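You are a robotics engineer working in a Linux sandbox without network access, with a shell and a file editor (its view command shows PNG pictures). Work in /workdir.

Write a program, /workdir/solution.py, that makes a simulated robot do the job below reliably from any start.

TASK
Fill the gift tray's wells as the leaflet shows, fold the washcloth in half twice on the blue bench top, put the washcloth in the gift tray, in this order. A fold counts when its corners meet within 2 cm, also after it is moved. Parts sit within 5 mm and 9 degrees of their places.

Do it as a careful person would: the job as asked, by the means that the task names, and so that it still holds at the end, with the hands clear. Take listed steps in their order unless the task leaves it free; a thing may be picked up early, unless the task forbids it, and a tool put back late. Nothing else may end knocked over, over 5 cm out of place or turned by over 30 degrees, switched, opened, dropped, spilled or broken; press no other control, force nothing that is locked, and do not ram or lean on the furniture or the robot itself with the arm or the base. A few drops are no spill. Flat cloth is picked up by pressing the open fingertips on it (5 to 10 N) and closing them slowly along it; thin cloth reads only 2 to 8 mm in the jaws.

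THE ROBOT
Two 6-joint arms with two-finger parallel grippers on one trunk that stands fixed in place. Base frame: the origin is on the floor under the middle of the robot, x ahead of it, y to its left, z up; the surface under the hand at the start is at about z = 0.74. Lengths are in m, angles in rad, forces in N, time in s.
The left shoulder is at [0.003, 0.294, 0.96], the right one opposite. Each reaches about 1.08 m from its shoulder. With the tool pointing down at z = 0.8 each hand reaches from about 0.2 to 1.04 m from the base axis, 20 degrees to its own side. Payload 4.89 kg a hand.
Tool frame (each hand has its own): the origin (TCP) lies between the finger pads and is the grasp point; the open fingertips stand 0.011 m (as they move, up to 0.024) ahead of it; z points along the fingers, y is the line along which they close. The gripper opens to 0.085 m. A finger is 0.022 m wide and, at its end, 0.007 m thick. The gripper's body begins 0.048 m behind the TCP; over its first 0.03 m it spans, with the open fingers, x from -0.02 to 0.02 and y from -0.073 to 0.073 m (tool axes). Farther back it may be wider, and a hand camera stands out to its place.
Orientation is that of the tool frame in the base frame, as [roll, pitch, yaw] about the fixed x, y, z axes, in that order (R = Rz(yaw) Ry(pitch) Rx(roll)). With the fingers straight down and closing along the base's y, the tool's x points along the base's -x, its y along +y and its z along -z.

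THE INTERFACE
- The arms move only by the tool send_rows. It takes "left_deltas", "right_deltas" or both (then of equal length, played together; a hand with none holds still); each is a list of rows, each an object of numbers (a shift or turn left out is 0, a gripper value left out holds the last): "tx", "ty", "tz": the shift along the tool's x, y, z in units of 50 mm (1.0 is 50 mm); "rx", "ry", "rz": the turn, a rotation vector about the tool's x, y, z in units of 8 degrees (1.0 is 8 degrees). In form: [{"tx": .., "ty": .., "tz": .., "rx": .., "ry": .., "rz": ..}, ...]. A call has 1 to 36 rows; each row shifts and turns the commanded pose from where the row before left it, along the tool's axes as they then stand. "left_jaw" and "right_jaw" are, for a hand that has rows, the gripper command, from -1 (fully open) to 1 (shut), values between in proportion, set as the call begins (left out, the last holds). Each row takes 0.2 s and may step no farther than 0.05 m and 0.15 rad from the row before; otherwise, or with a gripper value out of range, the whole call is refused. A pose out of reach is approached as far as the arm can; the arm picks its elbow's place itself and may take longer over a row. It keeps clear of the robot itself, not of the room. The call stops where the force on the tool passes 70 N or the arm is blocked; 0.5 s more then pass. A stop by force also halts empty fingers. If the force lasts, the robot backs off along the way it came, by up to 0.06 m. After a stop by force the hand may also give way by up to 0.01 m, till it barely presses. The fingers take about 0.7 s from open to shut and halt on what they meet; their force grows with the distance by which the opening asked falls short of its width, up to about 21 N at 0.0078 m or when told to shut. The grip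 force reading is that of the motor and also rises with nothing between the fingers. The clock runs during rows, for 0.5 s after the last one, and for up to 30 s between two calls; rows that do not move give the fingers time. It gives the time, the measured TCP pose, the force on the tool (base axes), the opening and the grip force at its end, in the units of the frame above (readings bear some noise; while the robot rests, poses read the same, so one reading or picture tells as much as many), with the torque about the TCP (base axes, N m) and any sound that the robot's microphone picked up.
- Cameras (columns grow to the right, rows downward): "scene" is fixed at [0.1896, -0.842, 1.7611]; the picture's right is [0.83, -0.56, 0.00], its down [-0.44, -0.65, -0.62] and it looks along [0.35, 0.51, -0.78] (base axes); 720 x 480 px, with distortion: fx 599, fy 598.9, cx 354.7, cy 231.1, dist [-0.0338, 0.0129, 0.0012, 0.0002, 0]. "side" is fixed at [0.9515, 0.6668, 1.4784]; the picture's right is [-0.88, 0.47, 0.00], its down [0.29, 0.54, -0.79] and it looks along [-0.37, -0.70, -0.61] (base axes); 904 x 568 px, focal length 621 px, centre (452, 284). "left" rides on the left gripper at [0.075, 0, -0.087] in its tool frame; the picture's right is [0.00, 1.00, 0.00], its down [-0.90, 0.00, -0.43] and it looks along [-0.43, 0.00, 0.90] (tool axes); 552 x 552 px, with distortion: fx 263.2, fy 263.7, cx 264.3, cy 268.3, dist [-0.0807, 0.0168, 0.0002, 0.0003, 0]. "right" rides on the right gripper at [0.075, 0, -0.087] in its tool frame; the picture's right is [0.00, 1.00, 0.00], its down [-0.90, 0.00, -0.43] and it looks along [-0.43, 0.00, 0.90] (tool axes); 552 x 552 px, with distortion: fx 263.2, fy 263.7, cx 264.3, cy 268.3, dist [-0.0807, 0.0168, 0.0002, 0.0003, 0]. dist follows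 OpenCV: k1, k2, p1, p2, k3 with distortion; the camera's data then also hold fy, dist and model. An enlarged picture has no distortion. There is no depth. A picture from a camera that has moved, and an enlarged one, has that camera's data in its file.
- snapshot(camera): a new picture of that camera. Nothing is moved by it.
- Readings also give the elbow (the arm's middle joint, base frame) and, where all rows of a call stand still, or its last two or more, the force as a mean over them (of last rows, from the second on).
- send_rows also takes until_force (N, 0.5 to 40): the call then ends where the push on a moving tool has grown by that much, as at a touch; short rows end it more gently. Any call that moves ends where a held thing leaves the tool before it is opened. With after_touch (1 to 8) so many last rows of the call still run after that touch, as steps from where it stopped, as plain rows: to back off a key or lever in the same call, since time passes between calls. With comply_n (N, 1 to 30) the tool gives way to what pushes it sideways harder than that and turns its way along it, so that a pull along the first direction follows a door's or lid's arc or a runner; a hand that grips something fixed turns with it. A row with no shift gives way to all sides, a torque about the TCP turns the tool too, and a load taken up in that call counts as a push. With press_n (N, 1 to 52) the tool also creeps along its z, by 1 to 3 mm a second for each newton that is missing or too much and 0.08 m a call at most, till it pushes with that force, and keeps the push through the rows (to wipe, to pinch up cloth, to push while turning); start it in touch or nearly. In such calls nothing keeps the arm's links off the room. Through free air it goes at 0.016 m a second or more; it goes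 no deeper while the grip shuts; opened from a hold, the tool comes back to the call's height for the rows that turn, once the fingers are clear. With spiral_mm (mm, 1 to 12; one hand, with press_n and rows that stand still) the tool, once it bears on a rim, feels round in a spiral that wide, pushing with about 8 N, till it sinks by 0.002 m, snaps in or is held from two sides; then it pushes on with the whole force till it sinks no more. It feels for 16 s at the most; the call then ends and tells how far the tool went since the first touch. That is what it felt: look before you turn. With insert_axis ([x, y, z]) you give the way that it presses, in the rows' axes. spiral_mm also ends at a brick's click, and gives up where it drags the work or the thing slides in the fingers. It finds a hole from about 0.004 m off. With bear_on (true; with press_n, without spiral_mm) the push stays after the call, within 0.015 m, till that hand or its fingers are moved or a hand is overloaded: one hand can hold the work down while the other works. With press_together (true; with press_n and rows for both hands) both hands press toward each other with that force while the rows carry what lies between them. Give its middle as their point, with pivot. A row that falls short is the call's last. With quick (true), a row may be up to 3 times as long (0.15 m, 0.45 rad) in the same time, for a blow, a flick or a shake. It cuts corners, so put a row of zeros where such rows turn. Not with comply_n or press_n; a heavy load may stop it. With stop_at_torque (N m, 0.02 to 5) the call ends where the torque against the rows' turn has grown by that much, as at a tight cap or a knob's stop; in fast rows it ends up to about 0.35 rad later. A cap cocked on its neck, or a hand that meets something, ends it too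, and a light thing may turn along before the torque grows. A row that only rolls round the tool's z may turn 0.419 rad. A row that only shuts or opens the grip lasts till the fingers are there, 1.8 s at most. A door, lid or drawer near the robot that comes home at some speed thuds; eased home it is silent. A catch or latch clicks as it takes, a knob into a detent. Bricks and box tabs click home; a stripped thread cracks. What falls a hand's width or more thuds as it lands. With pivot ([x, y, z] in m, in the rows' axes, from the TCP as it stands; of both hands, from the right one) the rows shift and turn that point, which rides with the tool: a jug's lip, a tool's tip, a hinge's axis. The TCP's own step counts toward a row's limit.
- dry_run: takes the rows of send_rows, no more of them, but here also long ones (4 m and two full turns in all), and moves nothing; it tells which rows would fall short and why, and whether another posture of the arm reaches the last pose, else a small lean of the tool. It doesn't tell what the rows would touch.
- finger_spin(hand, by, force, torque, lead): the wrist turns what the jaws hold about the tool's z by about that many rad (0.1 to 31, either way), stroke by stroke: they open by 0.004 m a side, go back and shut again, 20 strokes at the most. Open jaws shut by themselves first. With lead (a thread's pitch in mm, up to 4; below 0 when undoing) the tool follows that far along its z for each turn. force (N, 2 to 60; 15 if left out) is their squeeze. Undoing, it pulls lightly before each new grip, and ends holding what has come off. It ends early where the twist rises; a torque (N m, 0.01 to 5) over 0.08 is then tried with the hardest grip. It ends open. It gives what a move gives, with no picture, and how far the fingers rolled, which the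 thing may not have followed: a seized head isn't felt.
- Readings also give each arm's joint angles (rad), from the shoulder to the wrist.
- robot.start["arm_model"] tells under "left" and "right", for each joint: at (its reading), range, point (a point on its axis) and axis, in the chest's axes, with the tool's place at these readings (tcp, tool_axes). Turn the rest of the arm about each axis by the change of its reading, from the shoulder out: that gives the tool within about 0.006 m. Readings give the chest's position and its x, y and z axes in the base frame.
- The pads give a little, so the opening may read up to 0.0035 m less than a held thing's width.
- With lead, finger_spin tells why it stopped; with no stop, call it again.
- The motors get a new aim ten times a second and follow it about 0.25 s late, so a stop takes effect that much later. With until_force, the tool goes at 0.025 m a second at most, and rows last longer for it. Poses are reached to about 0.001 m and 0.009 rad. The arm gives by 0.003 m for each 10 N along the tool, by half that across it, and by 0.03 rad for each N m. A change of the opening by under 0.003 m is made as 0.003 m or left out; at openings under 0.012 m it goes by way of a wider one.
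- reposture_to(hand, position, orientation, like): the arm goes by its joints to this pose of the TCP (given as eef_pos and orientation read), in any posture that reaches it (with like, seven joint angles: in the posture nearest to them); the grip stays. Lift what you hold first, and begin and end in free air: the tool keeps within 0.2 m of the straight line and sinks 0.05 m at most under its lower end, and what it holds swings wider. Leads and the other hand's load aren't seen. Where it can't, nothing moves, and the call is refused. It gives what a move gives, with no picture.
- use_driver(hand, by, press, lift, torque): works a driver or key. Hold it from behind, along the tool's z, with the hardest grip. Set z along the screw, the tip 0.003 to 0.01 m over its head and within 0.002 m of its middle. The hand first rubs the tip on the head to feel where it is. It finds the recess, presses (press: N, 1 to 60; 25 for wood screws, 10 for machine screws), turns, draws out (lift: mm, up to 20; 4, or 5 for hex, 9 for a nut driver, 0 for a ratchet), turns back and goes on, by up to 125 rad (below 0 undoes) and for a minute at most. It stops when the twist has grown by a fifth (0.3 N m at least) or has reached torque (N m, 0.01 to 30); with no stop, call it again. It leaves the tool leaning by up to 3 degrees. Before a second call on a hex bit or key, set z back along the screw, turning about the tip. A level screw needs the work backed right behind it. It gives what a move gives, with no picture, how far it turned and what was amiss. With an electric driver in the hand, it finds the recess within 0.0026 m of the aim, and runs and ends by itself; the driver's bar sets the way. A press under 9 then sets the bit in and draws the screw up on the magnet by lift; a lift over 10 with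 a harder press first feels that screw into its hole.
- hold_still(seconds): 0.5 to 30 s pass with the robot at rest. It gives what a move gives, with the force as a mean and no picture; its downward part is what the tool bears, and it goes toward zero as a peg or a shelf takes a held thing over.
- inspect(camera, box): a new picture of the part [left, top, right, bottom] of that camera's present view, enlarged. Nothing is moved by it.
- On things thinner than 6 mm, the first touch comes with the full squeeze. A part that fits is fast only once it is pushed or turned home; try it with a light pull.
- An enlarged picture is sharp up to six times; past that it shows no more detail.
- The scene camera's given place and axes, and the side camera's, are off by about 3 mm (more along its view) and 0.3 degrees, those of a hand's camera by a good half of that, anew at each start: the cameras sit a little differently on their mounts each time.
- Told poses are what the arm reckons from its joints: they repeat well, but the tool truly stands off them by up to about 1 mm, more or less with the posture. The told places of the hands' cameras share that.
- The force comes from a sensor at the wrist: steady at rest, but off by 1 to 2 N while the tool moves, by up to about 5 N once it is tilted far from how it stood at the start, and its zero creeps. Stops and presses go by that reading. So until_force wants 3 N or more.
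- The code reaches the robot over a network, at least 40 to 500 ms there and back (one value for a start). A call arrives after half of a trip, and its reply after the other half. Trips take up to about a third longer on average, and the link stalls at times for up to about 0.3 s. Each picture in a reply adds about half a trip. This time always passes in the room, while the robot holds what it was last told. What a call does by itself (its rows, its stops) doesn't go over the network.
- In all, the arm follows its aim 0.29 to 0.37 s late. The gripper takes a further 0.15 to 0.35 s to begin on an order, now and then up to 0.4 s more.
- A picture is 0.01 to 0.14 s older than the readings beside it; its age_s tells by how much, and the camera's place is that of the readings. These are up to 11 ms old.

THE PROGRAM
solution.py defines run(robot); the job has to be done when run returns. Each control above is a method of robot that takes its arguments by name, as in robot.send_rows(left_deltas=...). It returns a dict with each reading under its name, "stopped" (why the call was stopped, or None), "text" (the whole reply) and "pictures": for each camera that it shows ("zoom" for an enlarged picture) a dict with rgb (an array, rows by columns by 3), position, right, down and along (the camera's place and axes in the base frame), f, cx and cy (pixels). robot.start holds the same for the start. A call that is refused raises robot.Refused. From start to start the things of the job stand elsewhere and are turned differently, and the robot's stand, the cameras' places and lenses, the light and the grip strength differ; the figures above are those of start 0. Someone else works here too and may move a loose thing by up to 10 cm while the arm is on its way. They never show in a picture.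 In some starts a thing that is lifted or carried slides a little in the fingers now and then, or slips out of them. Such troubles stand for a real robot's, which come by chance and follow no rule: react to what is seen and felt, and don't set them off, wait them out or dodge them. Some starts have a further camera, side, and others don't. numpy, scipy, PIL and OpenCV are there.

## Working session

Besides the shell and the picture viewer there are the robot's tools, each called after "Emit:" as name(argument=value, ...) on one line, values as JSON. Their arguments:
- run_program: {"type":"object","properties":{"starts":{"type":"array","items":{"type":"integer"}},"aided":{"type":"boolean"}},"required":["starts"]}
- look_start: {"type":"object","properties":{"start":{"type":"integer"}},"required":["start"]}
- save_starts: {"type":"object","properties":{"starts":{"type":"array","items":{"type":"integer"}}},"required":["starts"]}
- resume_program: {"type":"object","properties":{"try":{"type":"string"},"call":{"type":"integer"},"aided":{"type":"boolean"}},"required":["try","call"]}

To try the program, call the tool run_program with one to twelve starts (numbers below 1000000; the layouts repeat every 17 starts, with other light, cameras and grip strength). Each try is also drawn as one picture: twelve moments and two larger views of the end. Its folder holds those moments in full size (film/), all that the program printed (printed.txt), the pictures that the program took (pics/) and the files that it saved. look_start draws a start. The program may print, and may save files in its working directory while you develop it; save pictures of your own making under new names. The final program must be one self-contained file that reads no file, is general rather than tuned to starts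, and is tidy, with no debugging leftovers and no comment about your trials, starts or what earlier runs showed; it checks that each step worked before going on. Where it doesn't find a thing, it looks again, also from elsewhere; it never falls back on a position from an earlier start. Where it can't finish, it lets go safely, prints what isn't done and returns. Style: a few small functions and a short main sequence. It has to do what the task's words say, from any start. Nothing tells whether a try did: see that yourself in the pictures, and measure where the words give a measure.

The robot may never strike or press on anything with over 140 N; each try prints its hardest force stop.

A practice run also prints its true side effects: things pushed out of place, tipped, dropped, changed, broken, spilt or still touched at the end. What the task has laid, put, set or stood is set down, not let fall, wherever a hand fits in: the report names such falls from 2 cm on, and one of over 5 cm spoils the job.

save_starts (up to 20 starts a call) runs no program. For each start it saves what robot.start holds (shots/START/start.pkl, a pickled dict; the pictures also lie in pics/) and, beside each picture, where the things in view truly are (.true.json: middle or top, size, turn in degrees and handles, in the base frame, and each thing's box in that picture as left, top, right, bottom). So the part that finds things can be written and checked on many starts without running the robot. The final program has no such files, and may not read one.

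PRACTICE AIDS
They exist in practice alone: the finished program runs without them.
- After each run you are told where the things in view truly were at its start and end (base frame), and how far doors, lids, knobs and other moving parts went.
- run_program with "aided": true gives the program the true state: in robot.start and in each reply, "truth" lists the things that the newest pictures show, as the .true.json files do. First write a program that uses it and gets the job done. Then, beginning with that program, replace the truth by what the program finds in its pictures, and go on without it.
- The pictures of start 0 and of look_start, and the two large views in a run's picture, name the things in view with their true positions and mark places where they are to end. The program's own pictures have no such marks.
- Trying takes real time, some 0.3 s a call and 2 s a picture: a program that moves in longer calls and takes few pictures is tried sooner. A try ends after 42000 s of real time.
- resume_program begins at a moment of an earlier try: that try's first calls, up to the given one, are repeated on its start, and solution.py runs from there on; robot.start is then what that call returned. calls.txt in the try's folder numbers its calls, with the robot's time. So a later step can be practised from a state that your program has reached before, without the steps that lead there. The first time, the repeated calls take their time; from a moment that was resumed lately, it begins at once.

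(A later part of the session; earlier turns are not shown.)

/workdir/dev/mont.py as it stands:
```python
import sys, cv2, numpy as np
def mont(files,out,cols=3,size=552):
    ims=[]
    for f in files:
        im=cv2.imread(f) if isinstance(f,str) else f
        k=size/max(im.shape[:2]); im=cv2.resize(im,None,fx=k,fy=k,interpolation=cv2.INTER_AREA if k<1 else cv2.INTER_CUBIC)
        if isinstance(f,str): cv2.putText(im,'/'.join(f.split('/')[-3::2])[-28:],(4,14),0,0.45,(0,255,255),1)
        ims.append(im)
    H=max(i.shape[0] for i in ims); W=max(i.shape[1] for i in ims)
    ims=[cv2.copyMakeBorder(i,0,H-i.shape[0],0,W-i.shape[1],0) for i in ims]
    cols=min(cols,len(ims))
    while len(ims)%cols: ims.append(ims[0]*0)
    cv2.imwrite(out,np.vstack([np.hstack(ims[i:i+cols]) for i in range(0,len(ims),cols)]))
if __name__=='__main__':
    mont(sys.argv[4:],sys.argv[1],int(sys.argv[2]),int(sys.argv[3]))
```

Emit:
run_program(starts=[0,1,2,3,6,7,8,10,11,12,14,16], aided=true)

```text
start 0: the program ran to its end; ended at 46 s after 29 calls; force stops 0; side effects: none; picture: runs/013_start0/film.png
truly, at the start (base frame, m): gift tray middle [0.673, -0.572, 0.756], turned 25.0 degrees; shampoo miniature middle [0.632, 0.351, 0.784], turned -135.0 degrees; cologne miniature middle [0.771, 0.072, 0.756], turned -7.0 degrees; lotion miniature middle [0.497, 0.083, 0.784], turned -68.0 degrees; bath salt jar middle [0.648, 0.069, 0.766], turned 149.0 degrees; face cream jar middle [0.722, 0.238, 0.766], turned -10.0 degrees; body scrub jar middle [0.675, 0.134, 0.766], turned 168.0 degrees; washcloth middle [0.643, -0.131, 0.743], its own corners [[0.495, -0.004, 0.743], [0.516, -0.278, 0.743], [0.793, -0.258, 0.743], [0.772, 0.018, 0.744]], 100%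 lying open; blue bench top top [0.73, -0.15, 0.74], turned 90.0 degrees; gift tray top [0.699, -0.628, 0.745], turned 25.0 degrees; leaflet middle [0.938, -0.033, 0.873], turned -92.0 degrees
truly, at the end (base frame, m): gift tray middle [0.673, -0.572, 0.756], turned 25.0 degrees; shampoo miniature middle [0.632, 0.351, 0.784], turned -135.0 degrees; cologne miniature middle [0.771, 0.072, 0.756], turned -7.0 degrees; lotion miniature middle [0.497, 0.083, 0.784], turned -68.0 degrees; bath salt jar middle [0.648, 0.069, 0.766], turned 149.0 degrees; face cream jar middle [0.722, 0.238, 0.766], turned -10.0 degrees; body scrub jar middle [0.675, 0.134, 0.766], turned 168.0 degrees; washcloth middle [0.643, -0.131, 0.743], its own corners [[0.495, -0.004, 0.743], [0.516, -0.278, 0.743], [0.793, -0.258, 0.743], [0.772, 0.018, 0.744]], 100% lying open; blue bench top top [0.73, -0.15, 0.74], turned 90.0 degrees; gift tray top [0.699, -0.628, 0.745], turned 25.0 degrees; leaflet middle [0.938, -0.033, 0.873], turned -92.0 degrees

start 1: the program ran to its end; ended at 41 s after 29 calls; force stops 0; side effects: none; picture: runs/013_start1/film.png
truly, at the start (base frame, m): gift tray middle [0.78, -0.505, 0.756], turned -100.0 degrees; shampoo miniature middle [0.709, 0.177, 0.784], turned 104.0 degrees; cologne miniature middle [0.691, 0.349, 0.784], turned -42.0 degrees; lotion miniature middle [0.584, 0.061, 0.784], turned -156.0 degrees; bath salt jar middle [0.656, 0.1, 0.766], turned -91.0 degrees; face cream jar middle [0.538, 0.153, 0.766], turned -90.0 degrees; body scrub jar middle [0.904, 0.225, 0.766], turned 43.0 degrees; washcloth middle [0.71, -0.12, 0.743], its own corners [[0.546, -0.015, 0.743], [0.604, -0.284, 0.743], [0.876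, -0.227, 0.743], [0.819, 0.045, 0.744]], 100% lying open; blue bench top top [0.83, -0.15, 0.74], turned 90.0 degrees; gift tray top [0.719, -0.494, 0.745], turned -100.0 degrees
truly, at the end (base frame, m): gift tray middle [0.78, -0.505, 0.756], turned -100.0 degrees; shampoo miniature middle [0.709, 0.177, 0.784], turned 104.0 degrees; cologne miniature middle [0.691, 0.349, 0.784], turned -42.0 degrees; lotion miniature middle [0.584, 0.061, 0.784], turned -156.0 degrees; bath salt jar middle [0.656, 0.1, 0.766], turned -91.0 degrees; face cream jar middle [0.538, 0.153, 0.766], turned -90.0 degrees; body scrub jar middle [0.904, 0.225, 0.766], turned 43.0 degrees; washcloth middle [0.71, -0.12, 0.743], its own corners [[0.546, -0.015, 0.743], [0.604, -0.284, 0.743], [0.876, -0.227, 0.743], [0.819, 0.045, 0.744]], 100% lying open; blue bench top top [0.83, -0.15, 0.74], turned 90.0 degrees; gift tray top [0.719, -0.494, 0.745], turned -100.0 degrees; leaflet middle [0.995, -0.082, 0.873], turned -86.0 degrees

start 2: the program ran to its end; ended at 48 s after 29 calls; force stops 0; side effects: none; picture: runs/013_start2/film.png
truly, at the start (base frame, m): gift tray middle [0.778, -0.476, 0.756], turned 66.0 degrees; shampoo miniature middle [0.955, 0.212, 0.784], turned 68.0 degrees; cologne miniature middle [0.854, 0.271, 0.784], turned -150.0 degrees; lotion miniature middle [0.699, 0.347, 0.784], turned -135.0 degrees; bath salt jar middle [0.549, 0.309, 0.766], turned 131.0 degrees; face cream jar middle [0.774, 0.167, 0.766], turned 0.0 degrees; body scrub jar middle [0.627, 0.411, 0.766], turned -1.0 degrees; washcloth middle [0.773, -0.045, 0.743], its own corners [[0.606, 0.054, 0.743], [0.673, -0.212, 0.743], [0.943, -0.146, 0.743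], [0.876, 0.124, 0.744]], 100% lying open; blue bench top top [0.83, -0.05, 0.74], turned 90.0 degrees; gift tray top [0.836, -0.501, 0.745], turned 66.0 degrees
truly, at the end (base frame, m): gift tray middle [0.778, -0.476, 0.756], turned 66.0 degrees; shampoo miniature middle [0.955, 0.212, 0.784], turned 68.0 degrees; cologne miniature middle [0.854, 0.271, 0.784], turned -150.0 degrees; lotion miniature middle [0.699, 0.347, 0.784], turned -135.0 degrees; bath salt jar middle [0.549, 0.309, 0.766], turned 131.0 degrees; face cream jar middle [0.774, 0.167, 0.766], turned 0.0 degrees; body scrub jar middle [0.627, 0.411, 0.766], turned -1.0 degrees; washcloth middle [0.773, -0.045, 0.743], its own corners [[0.606, 0.054, 0.743], [0.673, -0.212, 0.743], [0.943, -0.146, 0.743], [0.876, 0.124, 0.744]], 100% lying open; blue bench top top [0.83, -0.05, 0.74], turned 90.0 degrees; gift tray top [0.836, -0.501, 0.745], turned 66.0 degrees; leaflet middle [1.038, -0.065, 0.873], turned -86.0 degrees

start 3: the program ran to its end; ended at 51 s after 29 calls; force stops 0; side effects: none; picture: runs/013_start3/film.png
truly, at the start (base frame, m): gift tray middle [0.762, -0.426, 0.756], turned 42.0 degrees; shampoo miniature middle [0.946, 0.25, 0.784], turned 91.0 degrees; cologne miniature middle [0.695, 0.367, 0.784], turned -143.0 degrees; lotion miniature middle [0.68, 0.201, 0.784], turned 59.0 degrees; bath salt jar middle [0.617, 0.42, 0.766], turned 10.0 degrees; face cream jar middle [0.741, 0.289, 0.766], turned -21.0 degrees; body scrub jar middle [0.883, 0.451, 0.766], turned 89.0 degrees; washcloth middle [0.746, 0.0, 0.743], its own corners [[0.593, 0.12, 0.743], [0.626, -0.153, 0.743], [0.901, -0.121, 0.743], [0.869, 0.154, 0.744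]], 100% lying open; blue bench top top [0.88, 0.0, 0.74], turned 90.0 degrees; gift tray top [0.804, -0.472, 0.745], turned 42.0 degrees
truly, at the end (base frame, m): gift tray middle [0.762, -0.426, 0.756], turned 42.0 degrees; shampoo miniature middle [0.946, 0.25, 0.784], turned 91.0 degrees; cologne miniature middle [0.695, 0.367, 0.784], turned -143.0 degrees; lotion miniature middle [0.68, 0.201, 0.784], turned 59.0 degrees; bath salt jar middle [0.617, 0.42, 0.766], turned 10.0 degrees; face cream jar middle [0.741, 0.289, 0.766], turned -21.0 degrees; body scrub jar middle [0.883, 0.451, 0.766], turned 89.0 degrees; washcloth middle [0.746, 0.0, 0.743], its own corners [[0.593, 0.12, 0.743], [0.626, -0.153, 0.743], [0.901, -0.121, 0.743], [0.869, 0.154, 0.744]], 100% lying open; blue bench top top [0.88, 0.0, 0.74], turned 90.0 degrees; gift tray top [0.804, -0.472, 0.745], turned 42.0 degrees; leaflet middle [1.089, -0.02, 0.873], turned -93.0 degrees

start 6: the program ran to its end; ended at 41 s after 29 calls; force stops 0; side effects: none; picture: runs/013_start6/film.png
truly, at the start (base frame, m): gift tray middle [0.799, -0.458, 0.756], turned 30.0 degrees; shampoo miniature middle [0.809, 0.125, 0.784], turned -178.0 degrees; cologne miniature middle [0.814, 0.287, 0.784], turned 95.0 degrees; lotion miniature middle [0.911, 0.268, 0.784], turned -105.0 degrees; bath salt jar middle [0.822, 0.43, 0.766], turned -20.0 degrees; face cream jar middle [0.831, 0.227, 0.766], turned 171.0 degrees; body scrub jar middle [0.643, 0.106, 0.766], turned 123.0 degrees; washcloth middle [0.81, -0.07, 0.743], its own corners [[0.646, 0.035, 0.743], [0.704, -0.234, 0.743], [0.976, -0.177, 0.743], [0.919, 0.095, 0.744]], 100% lying open; blue bench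 top top [0.93, -0.1, 0.74], turned 90.0 degrees; gift tray top [0.831, -0.512, 0.745], turned 30.0 degrees
truly, at the end (base frame, m): gift tray middle [0.799, -0.458, 0.756], turned 30.0 degrees; shampoo miniature middle [0.809, 0.125, 0.784], turned -178.0 degrees; cologne miniature middle [0.814, 0.287, 0.784], turned 95.0 degrees; lotion miniature middle [0.911, 0.268, 0.784], turned -105.0 degrees; bath salt jar middle [0.822, 0.43, 0.766], turned -20.0 degrees; face cream jar middle [0.831, 0.227, 0.766], turned 171.0 degrees; body scrub jar middle [0.643, 0.106, 0.766], turned 123.0 degrees; washcloth middle [0.81, -0.07, 0.743], its own corners [[0.646, 0.035, 0.743], [0.704, -0.234, 0.743], [0.976, -0.177, 0.743], [0.919, 0.095, 0.744]], 100% lying open; blue bench top top [0.93, -0.1, 0.74], turned 90.0 degrees; gift tray top [0.831, -0.512, 0.745], turned 30.0 degrees; leaflet middle [1.118, -0.041, 0.873], turned -88.0 degrees

start 7: the program ran to its end; ended at 47 s after 29 calls; force stops 0; side effects: none; picture: runs/013_start7/film.png
truly, at the start (base frame, m): gift tray middle [0.835, -0.302, 0.756], turned 77.0 degrees; shampoo miniature middle [0.804, 0.331, 0.784], turned -96.0 degrees; cologne miniature middle [0.844, 0.239, 0.784], turned -106.0 degrees; lotion miniature middle [0.661, 0.295, 0.784], turned -179.0 degrees; bath salt jar middle [0.688, 0.369, 0.766], turned -107.0 degrees; face cream jar middle [0.723, 0.512, 0.766], turned -85.0 degrees; body scrub jar middle [0.694, 0.439, 0.766], turned 29.0 degrees; washcloth middle [0.825, 0.083, 0.743], its own corners [[0.669, 0.199, 0.743], [0.71, -0.073, 0.743], [0.984, -0.033, 0.743], [0.942, 0.242, 0.744]], 100% lying open; blue bench top top [0.93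, 0.0, 0.74], turned 90.0 degrees; gift tray top [0.896, -0.316, 0.745], turned 77.0 degrees
truly, at the end (base frame, m): gift tray middle [0.835, -0.302, 0.756], turned 77.0 degrees; shampoo miniature middle [0.804, 0.331, 0.784], turned -96.0 degrees; cologne miniature middle [0.844, 0.239, 0.784], turned -106.0 degrees; lotion miniature middle [0.661, 0.295, 0.784], turned -179.0 degrees; bath salt jar middle [0.688, 0.369, 0.766], turned -107.0 degrees; face cream jar middle [0.723, 0.512, 0.766], turned -85.0 degrees; body scrub jar middle [0.694, 0.439, 0.766], turned 29.0 degrees; washcloth middle [0.825, 0.083, 0.743], its own corners [[0.669, 0.199, 0.743], [0.71, -0.073, 0.743], [0.984, -0.033, 0.743], [0.942, 0.242, 0.744]], 100% lying open; blue bench top top [0.93, 0.0, 0.74], turned 90.0 degrees; gift tray top [0.896, -0.316, 0.745], turned 77.0 degrees; leaflet middle [1.099, 0.086, 0.873], turned -84.0 degrees

start 8: the program ran to its end; ended at 56 s after 29 calls; force stops 0; side effects: none; picture: runs/013_start8/film.png
truly, at the start (base frame, m): gift tray middle [0.706, -0.44, 0.756], turned -43.0 degrees; shampoo miniature middle [0.738, 0.401, 0.784], turned 89.0 degrees; cologne miniature middle [0.535, 0.064, 0.784], turned 117.0 degrees; lotion miniature middle [0.666, 0.13, 0.784], turned -119.0 degrees; bath salt jar middle [0.575, 0.144, 0.766], turned -24.0 degrees; face cream jar middle [0.71, 0.213, 0.766], turned 80.0 degrees; body scrub jar middle [0.568, 0.243, 0.766], turned -158.0 degrees; washcloth middle [0.711, -0.096, 0.743], its own corners [[0.534, -0.012, 0.743], [0.626, -0.271, 0.743], [0.888, -0.181, 0.743], [0.797, 0.082, 0.744]], 100% lying open; blue bench top top [0.83, -0.1, 0.74], turned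 90.0 degrees; gift tray top [0.664, -0.485, 0.745], turned -43.0 degrees
truly, at the end (base frame, m): gift tray middle [0.706, -0.44, 0.756], turned -43.0 degrees; shampoo miniature middle [0.738, 0.401, 0.784], turned 89.0 degrees; cologne miniature middle [0.535, 0.064, 0.784], turned 117.0 degrees; lotion miniature middle [0.666, 0.13, 0.784], turned -119.0 degrees; bath salt jar middle [0.575, 0.144, 0.766], turned -24.0 degrees; face cream jar middle [0.71, 0.213, 0.766], turned 80.0 degrees; body scrub jar middle [0.568, 0.243, 0.766], turned -158.0 degrees; washcloth middle [0.711, -0.096, 0.743], its own corners [[0.534, -0.012, 0.743], [0.626, -0.271, 0.743], [0.888, -0.181, 0.743], [0.797, 0.082, 0.744]], 100% lying open; blue bench top top [0.83, -0.1, 0.74], turned 90.0 degrees; gift tray top [0.664, -0.485, 0.745], turned -43.0 degrees; leaflet middle [1.047, 0.001, 0.873], turned -85.0 degrees

start 10: the program ran to its end; ended at 40 s after 29 calls; force stops 0; side effects: none; picture: runs/013_start10/film.png
truly, at the start (base frame, m): gift tray middle [0.587, -0.38, 0.756], turned -8.0 degrees; shampoo miniature middle [0.877, 0.333, 0.784], turned -30.0 degrees; cologne miniature middle [0.728, 0.356, 0.784], turned -122.0 degrees; lotion miniature middle [0.518, 0.384, 0.784], turned 87.0 degrees; bath salt jar middle [0.816, 0.424, 0.766], turned -155.0 degrees; face cream jar middle [0.683, 0.494, 0.766], turned 22.0 degrees; body scrub jar middle [0.673, 0.246, 0.766], turned -43.0 degrees; washcloth middle [0.598, -0.007, 0.743], its own corners [[0.433, 0.096, 0.743], [0.495, -0.172, 0.743], [0.766, -0.111, 0.743], [0.704, 0.16, 0.744]], 100% lying open; blue bench top top [0.73, 0.0, 0.74], turned 90.0 degrees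; gift tray top [0.578, -0.442, 0.745], turned -8.0 degrees; leaflet middle [0.883, 0.017, 0.873], turned -89.0 degrees
truly, at the end (base frame, m): gift tray middle [0.587, -0.38, 0.756], turned -8.0 degrees; shampoo miniature middle [0.877, 0.333, 0.784], turned -30.0 degrees; cologne miniature middle [0.728, 0.356, 0.784], turned -122.0 degrees; lotion miniature middle [0.518, 0.384, 0.784], turned 87.0 degrees; bath salt jar middle [0.816, 0.424, 0.766], turned -155.0 degrees; face cream jar middle [0.683, 0.494, 0.766], turned 22.0 degrees; body scrub jar middle [0.673, 0.246, 0.766], turned -43.0 degrees; washcloth middle [0.598, -0.007, 0.743], its own corners [[0.433, 0.096, 0.743], [0.495, -0.172, 0.743], [0.766, -0.111, 0.743], [0.704, 0.16, 0.744]], 100% lying open; blue bench top top [0.73, 0.0, 0.74], turned 90.0 degrees; gift tray top [0.578, -0.442, 0.745], turned -8.0 degrees; leaflet middle [0.883, 0.017, 0.873], turned -89.0 degrees

start 11: the program ran to its end; ended at 37 s after 29 calls; force stops 0; side effects: none; picture: runs/013_start11/film.png
truly, at the start (base frame, m): gift tray middle [0.814, -0.359, 0.756], turned -53.0 degrees; shampoo miniature middle [0.696, 0.26, 0.784], turned -87.0 degrees; cologne miniature middle [0.802, 0.494, 0.784], turned 107.0 degrees; lotion miniature middle [0.642, 0.313, 0.784], turned 68.0 degrees; bath salt jar middle [0.851, 0.314, 0.766], turned -19.0 degrees; face cream jar middle [0.774, 0.28, 0.766], turned 162.0 degrees; body scrub jar middle [0.886, 0.389, 0.766], turned 17.0 degrees; washcloth middle [0.713, 0.058, 0.743], its own corners [[0.559, 0.177, 0.743], [0.593, -0.096, 0.743], [0.869, -0.063, 0.743], [0.836, 0.213, 0.744]], 100% lying open; blue bench top top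 [0.88, 0.05, 0.74], turned 90.0 degrees; gift tray top [0.765, -0.397, 0.745], turned -53.0 degrees
truly, at the end (base frame, m): gift tray middle [0.814, -0.359, 0.756], turned -53.0 degrees; shampoo miniature middle [0.696, 0.26, 0.784], turned -87.0 degrees; cologne miniature middle [0.802, 0.494, 0.784], turned 107.0 degrees; lotion miniature middle [0.642, 0.313, 0.784], turned 68.0 degrees; bath salt jar middle [0.851, 0.314, 0.766], turned -19.0 degrees; face cream jar middle [0.774, 0.28, 0.766], turned 162.0 degrees; body scrub jar middle [0.886, 0.389, 0.766], turned 17.0 degrees; washcloth middle [0.713, 0.058, 0.743], its own corners [[0.559, 0.177, 0.743], [0.593, -0.096, 0.743], [0.869, -0.063, 0.743], [0.836, 0.213, 0.744]], 100% lying open; blue bench top top [0.88, 0.05, 0.74], turned 90.0 degrees; gift tray top [0.765, -0.397, 0.745], turned -53.0 degrees; leaflet middle [1.08, 0.061, 0.873], turned -88.0 degrees

start 12: the program ran to its end; ended at 40 s after 29 calls; force stops 0; side effects: none; picture: runs/013_start12/film.png
truly, at the start (base frame, m): gift tray middle [0.675, -0.471, 0.756], turned 136.0 degrees; shampoo miniature middle [0.815, 0.19, 0.784], turned -142.0 degrees; cologne miniature middle [0.799, 0.383, 0.784], turned -73.0 degrees; lotion miniature middle [0.642, 0.342, 0.784], turned -166.0 degrees; bath salt jar middle [0.608, 0.147, 0.766], turned -112.0 degrees; face cream jar middle [0.538, 0.314, 0.766], turned 57.0 degrees; body scrub jar middle [0.781, 0.255, 0.766], turned 7.0 degrees; washcloth middle [0.704, -0.021, 0.743], its own corners [[0.539, 0.082, 0.743], [0.6, -0.186, 0.743], [0.871, -0.126, 0.743], [0.811, 0.146, 0.744]], 100% lying open; blue bench top top [0.78, -0.1, 0.74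], turned 90.0 degrees; gift tray top [0.718, -0.426, 0.745], turned 136.0 degrees
truly, at the end (base frame, m): gift tray middle [0.675, -0.471, 0.756], turned 136.0 degrees; shampoo miniature middle [0.815, 0.19, 0.784], turned -142.0 degrees; cologne miniature middle [0.799, 0.383, 0.784], turned -73.0 degrees; lotion miniature middle [0.642, 0.342, 0.784], turned -166.0 degrees; bath salt jar middle [0.608, 0.147, 0.766], turned -112.0 degrees; face cream jar middle [0.538, 0.314, 0.766], turned 57.0 degrees; body scrub jar middle [0.781, 0.255, 0.766], turned 7.0 degrees; washcloth middle [0.704, -0.021, 0.743], its own corners [[0.539, 0.082, 0.743], [0.6, -0.186, 0.743], [0.871, -0.126, 0.743], [0.811, 0.146, 0.744]], 100% lying open; blue bench top top [0.78, -0.1, 0.74], turned 90.0 degrees; gift tray top [0.718, -0.426, 0.745], turned 136.0 degrees; leaflet middle [1.004, -0.083, 0.873], turned -89.0 degrees

start 14: the program ran to its end; ended at 53 s after 29 calls; force stops 0; side effects: none; picture: runs/013_start14/film.png
truly, at the start (base frame, m): gift tray middle [0.76, -0.403, 0.756], turned 143.0 degrees; shampoo miniature middle [0.617, 0.394, 0.784], turned 83.0 degrees; cologne miniature middle [0.852, 0.345, 0.784], turned -88.0 degrees; lotion miniature middle [0.957, 0.147, 0.784], turned -55.0 degrees; bath salt jar middle [0.785, 0.18, 0.766], turned 62.0 degrees; face cream jar middle [0.62, 0.162, 0.766], turned 1.0 degrees; body scrub jar middle [0.644, 0.261, 0.766], turned 109.0 degrees; washcloth middle [0.712, -0.013, 0.743], its own corners [[0.549, 0.093, 0.743], [0.606, -0.176, 0.743], [0.878, -0.12, 0.743], [0.821, 0.152, 0.744]], 100% lying open; blue bench top top [0.88, -0.05, 0.74], turned 90.0 degrees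; gift tray top [0.798, -0.354, 0.745], turned 143.0 degrees
truly, at the end (base frame, m): gift tray middle [0.76, -0.403, 0.756], turned 143.0 degrees; shampoo miniature middle [0.617, 0.394, 0.784], turned 83.0 degrees; cologne miniature middle [0.852, 0.345, 0.784], turned -88.0 degrees; lotion miniature middle [0.957, 0.147, 0.784], turned -55.0 degrees; bath salt jar middle [0.785, 0.18, 0.766], turned 62.0 degrees; face cream jar middle [0.62, 0.162, 0.766], turned 1.0 degrees; body scrub jar middle [0.644, 0.261, 0.766], turned 109.0 degrees; washcloth middle [0.712, -0.013, 0.743], its own corners [[0.549, 0.093, 0.743], [0.606, -0.176, 0.743], [0.878, -0.12, 0.743], [0.821, 0.152, 0.744]], 100% lying open; blue bench top top [0.88, -0.05, 0.74], turned 90.0 degrees; gift tray top [0.798, -0.354, 0.745], turned 143.0 degrees; leaflet middle [1.09, -0.137, 0.873], turned -87.0 degrees

start 16: the program ran to its end; ended at 57 s after 29 calls; force stops 0; side effects: none; picture: runs/013_start16/film.png
truly, at the start (base frame, m): gift tray middle [0.788, -0.347, 0.756], turned -49.0 degrees; shampoo miniature middle [0.78, 0.277, 0.784], turned 165.0 degrees; cologne miniature middle [0.588, 0.336, 0.784], turned -143.0 degrees; lotion miniature middle [0.608, 0.485, 0.784], turned 52.0 degrees; bath salt jar middle [0.699, 0.426, 0.766], turned 80.0 degrees; face cream jar middle [0.792, 0.413, 0.766], turned 43.0 degrees; body scrub jar middle [0.903, 0.329, 0.766], turned -131.0 degrees; washcloth middle [0.784, 0.036, 0.743], its own corners [[0.621, 0.142, 0.743], [0.678, -0.127, 0.743], [0.95, -0.071, 0.743], [0.893, 0.201, 0.744]], 100% lying open; blue bench top top [0.88, 0.05, 0.74], turned 90.0 degrees; gift tray top [0.741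, -0.388, 0.745], turned -49.0 degrees
truly, at the end (base frame, m): gift tray middle [0.788, -0.347, 0.756], turned -49.0 degrees; shampoo miniature middle [0.78, 0.277, 0.784], turned 165.0 degrees; cologne miniature middle [0.588, 0.336, 0.784], turned -143.0 degrees; lotion miniature middle [0.608, 0.485, 0.784], turned 52.0 degrees; bath salt jar middle [0.699, 0.426, 0.766], turned 80.0 degrees; face cream jar middle [0.792, 0.413, 0.766], turned 43.0 degrees; body scrub jar middle [0.903, 0.329, 0.766], turned -131.0 degrees; washcloth middle [0.784, 0.036, 0.743], its own corners [[0.621, 0.142, 0.743], [0.678, -0.127, 0.743], [0.95, -0.071, 0.743], [0.893, 0.201, 0.744]], 100% lying open; blue bench top top [0.88, 0.05, 0.74], turned 90.0 degrees; gift tray top [0.741, -0.388, 0.745], turned -49.0 degrees; leaflet middle [1.06, 0.152, 0.873], turned -87.0 degrees
```

```bash
cd /workdir; cat runs/013_start0/log.txt runs/013_start14/log.txt; python3 dev/mont.py dev/m.png 5 380 $(ls runs/013_start14/pics/*.png | grep -v /000_)
```

```text
survey
   2.6
   None
   [0.6, 0.27, 1.2, 0.002, 0.199, -0.001] q [0.03, 0.02, 0.0, 1.47, 1.69, 1.58, 0.04] hd -0.03 sp 0.193
   [0.6, -0.38, 1.2, -0.002, 0.201, -0.006] q [-0.19, -0.04, 0.0, 1.52, 1.69, 1.54, -0.18] hd -0.19 sp 0.208
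shampoo miniature
   10.7
   None
   [0.612, 0.373, 0.88, -0.786, -0.001, 0.002] q [-0.16, 0.31, 0.0, 1.93, 2.24, 1.57, -0.94] hd 0.16 sp 0.333
   [0.6, -0.381, 1.199, 0.002, 0.204, 0.003] q [-0.2, -0.04, 0.0, 1.52, 1.69, 1.53, -0.19] hd -0.20 sp 0.209
bath salt jar
   21.7
   None
   [0.664, 0.094, 0.88, -2.111, 0.001, -0.006] q [0.3, 0.58, 0.0, 1.51, 2.09, 1.56, -1.82] hd -0.30 sp 0.205
   [0.6, -0.381, 1.199, 0.002, 0.204, 0.003] q [-0.2, -0.04, 0.0, 1.52, 1.69, 1.53, -0.19] hd -0.19 sp 0.209
tray
   42.1
   None
   [0.603, 0.271, 1.2, -0.002, 0.193, -0.002] q [0.03, 0.03, 0.0, 1.46, 1.68, 1.57, 0.03] hd -0.03 sp 0.190
   [0.639, -0.46, 0.91, 1.446, 0.002, -0.0] q [-0.3, 0.32, 0.0, 1.82, 2.14, 1.57, -1.75] hd -0.30 sp 0.297
survey
   1.9
   None
   [0.6, 0.27, 1.2, 0.004, 0.202, 0.002] q [0.03, 0.02, 0.0, 1.47, 1.69, 1.58, 0.04] hd -0.04 sp 0.193
   [0.599, -0.381, 1.2, -0.001, 0.202, 0.003] q [-0.2, -0.04, 0.0, 1.52, 1.69, 1.53, -0.19] hd -0.20 sp 0.208
shampoo miniature
   13.0
   None
   [0.647, 0.39, 0.88, 3.015, -0.0, -0.0] q [-0.18, 0.38, 0.0, 1.83, 2.21, 1.57, 2.84] hd 0.18 sp 0.301
   [0.6, -0.379, 1.199, -0.0, 0.202, 0.004] q [-0.19, -0.03, 0.0, 1.52, 1.69, 1.53, -0.19] hd -0.19 sp 0.208
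bath salt jar
   27.3
   None
   [0.811, 0.166, 0.88, 2.655, 0.0, -0.004] q [0.16, 0.82, 0.0, 1.08, 1.9, 1.57, 2.81] hd -0.16 sp 0.099
   [0.6, -0.379, 1.199, -0.0, 0.202, 0.004] q [-0.19, -0.03, 0.0, 1.52, 1.69, 1.53, -0.19] hd -0.19 sp 0.208
tray
   48.7
   None
   [0.6, 0.268, 1.2, -0.003, 0.202, 0.005] q [0.04, 0.02, 0.0, 1.47, 1.69, 1.58, 0.03] hd -0.04 sp 0.193
   [0.708, -0.445, 0.91, 1.484, 0.008, 0.004] q [-0.25, 0.46, 0.0, 1.61, 2.08, 1.57, -1.73] hd -0.25 sp 0.233
```

View /workdir/dev/m.png

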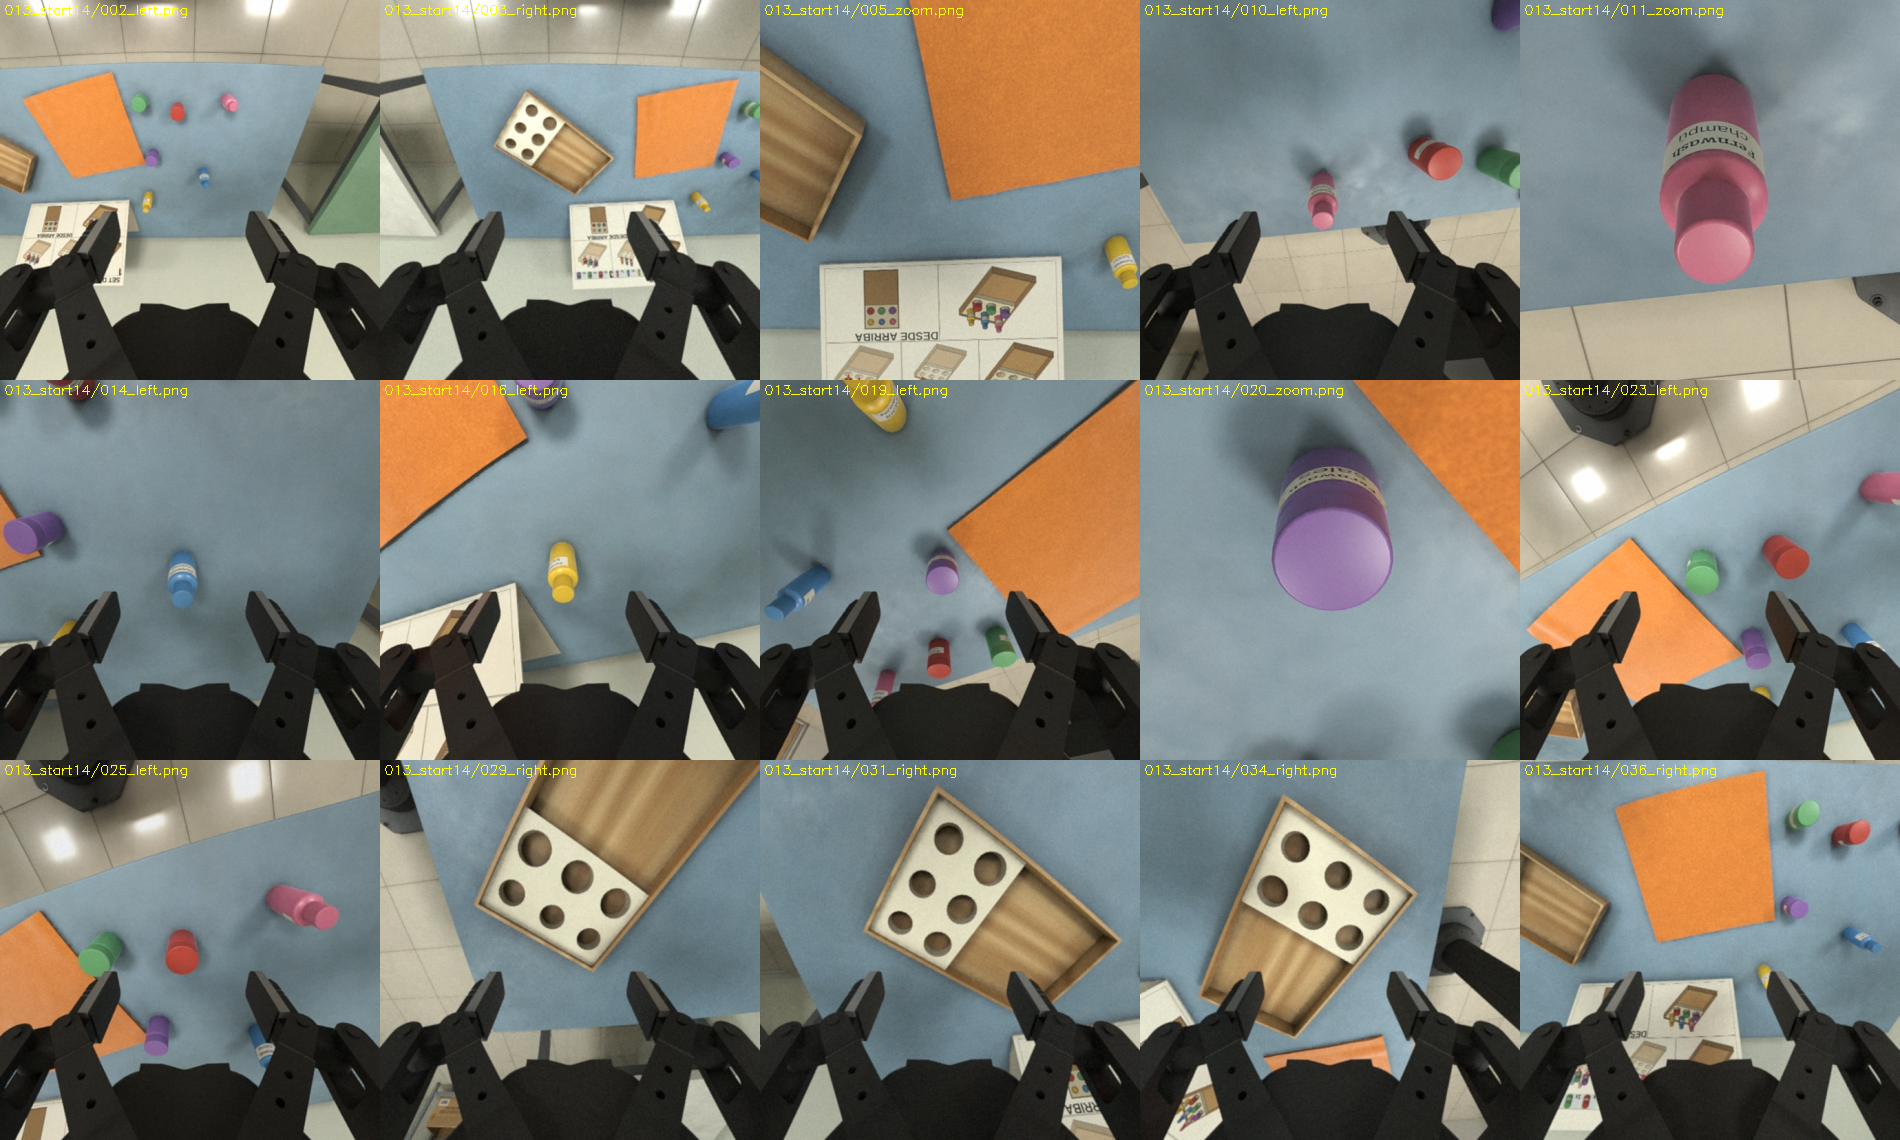

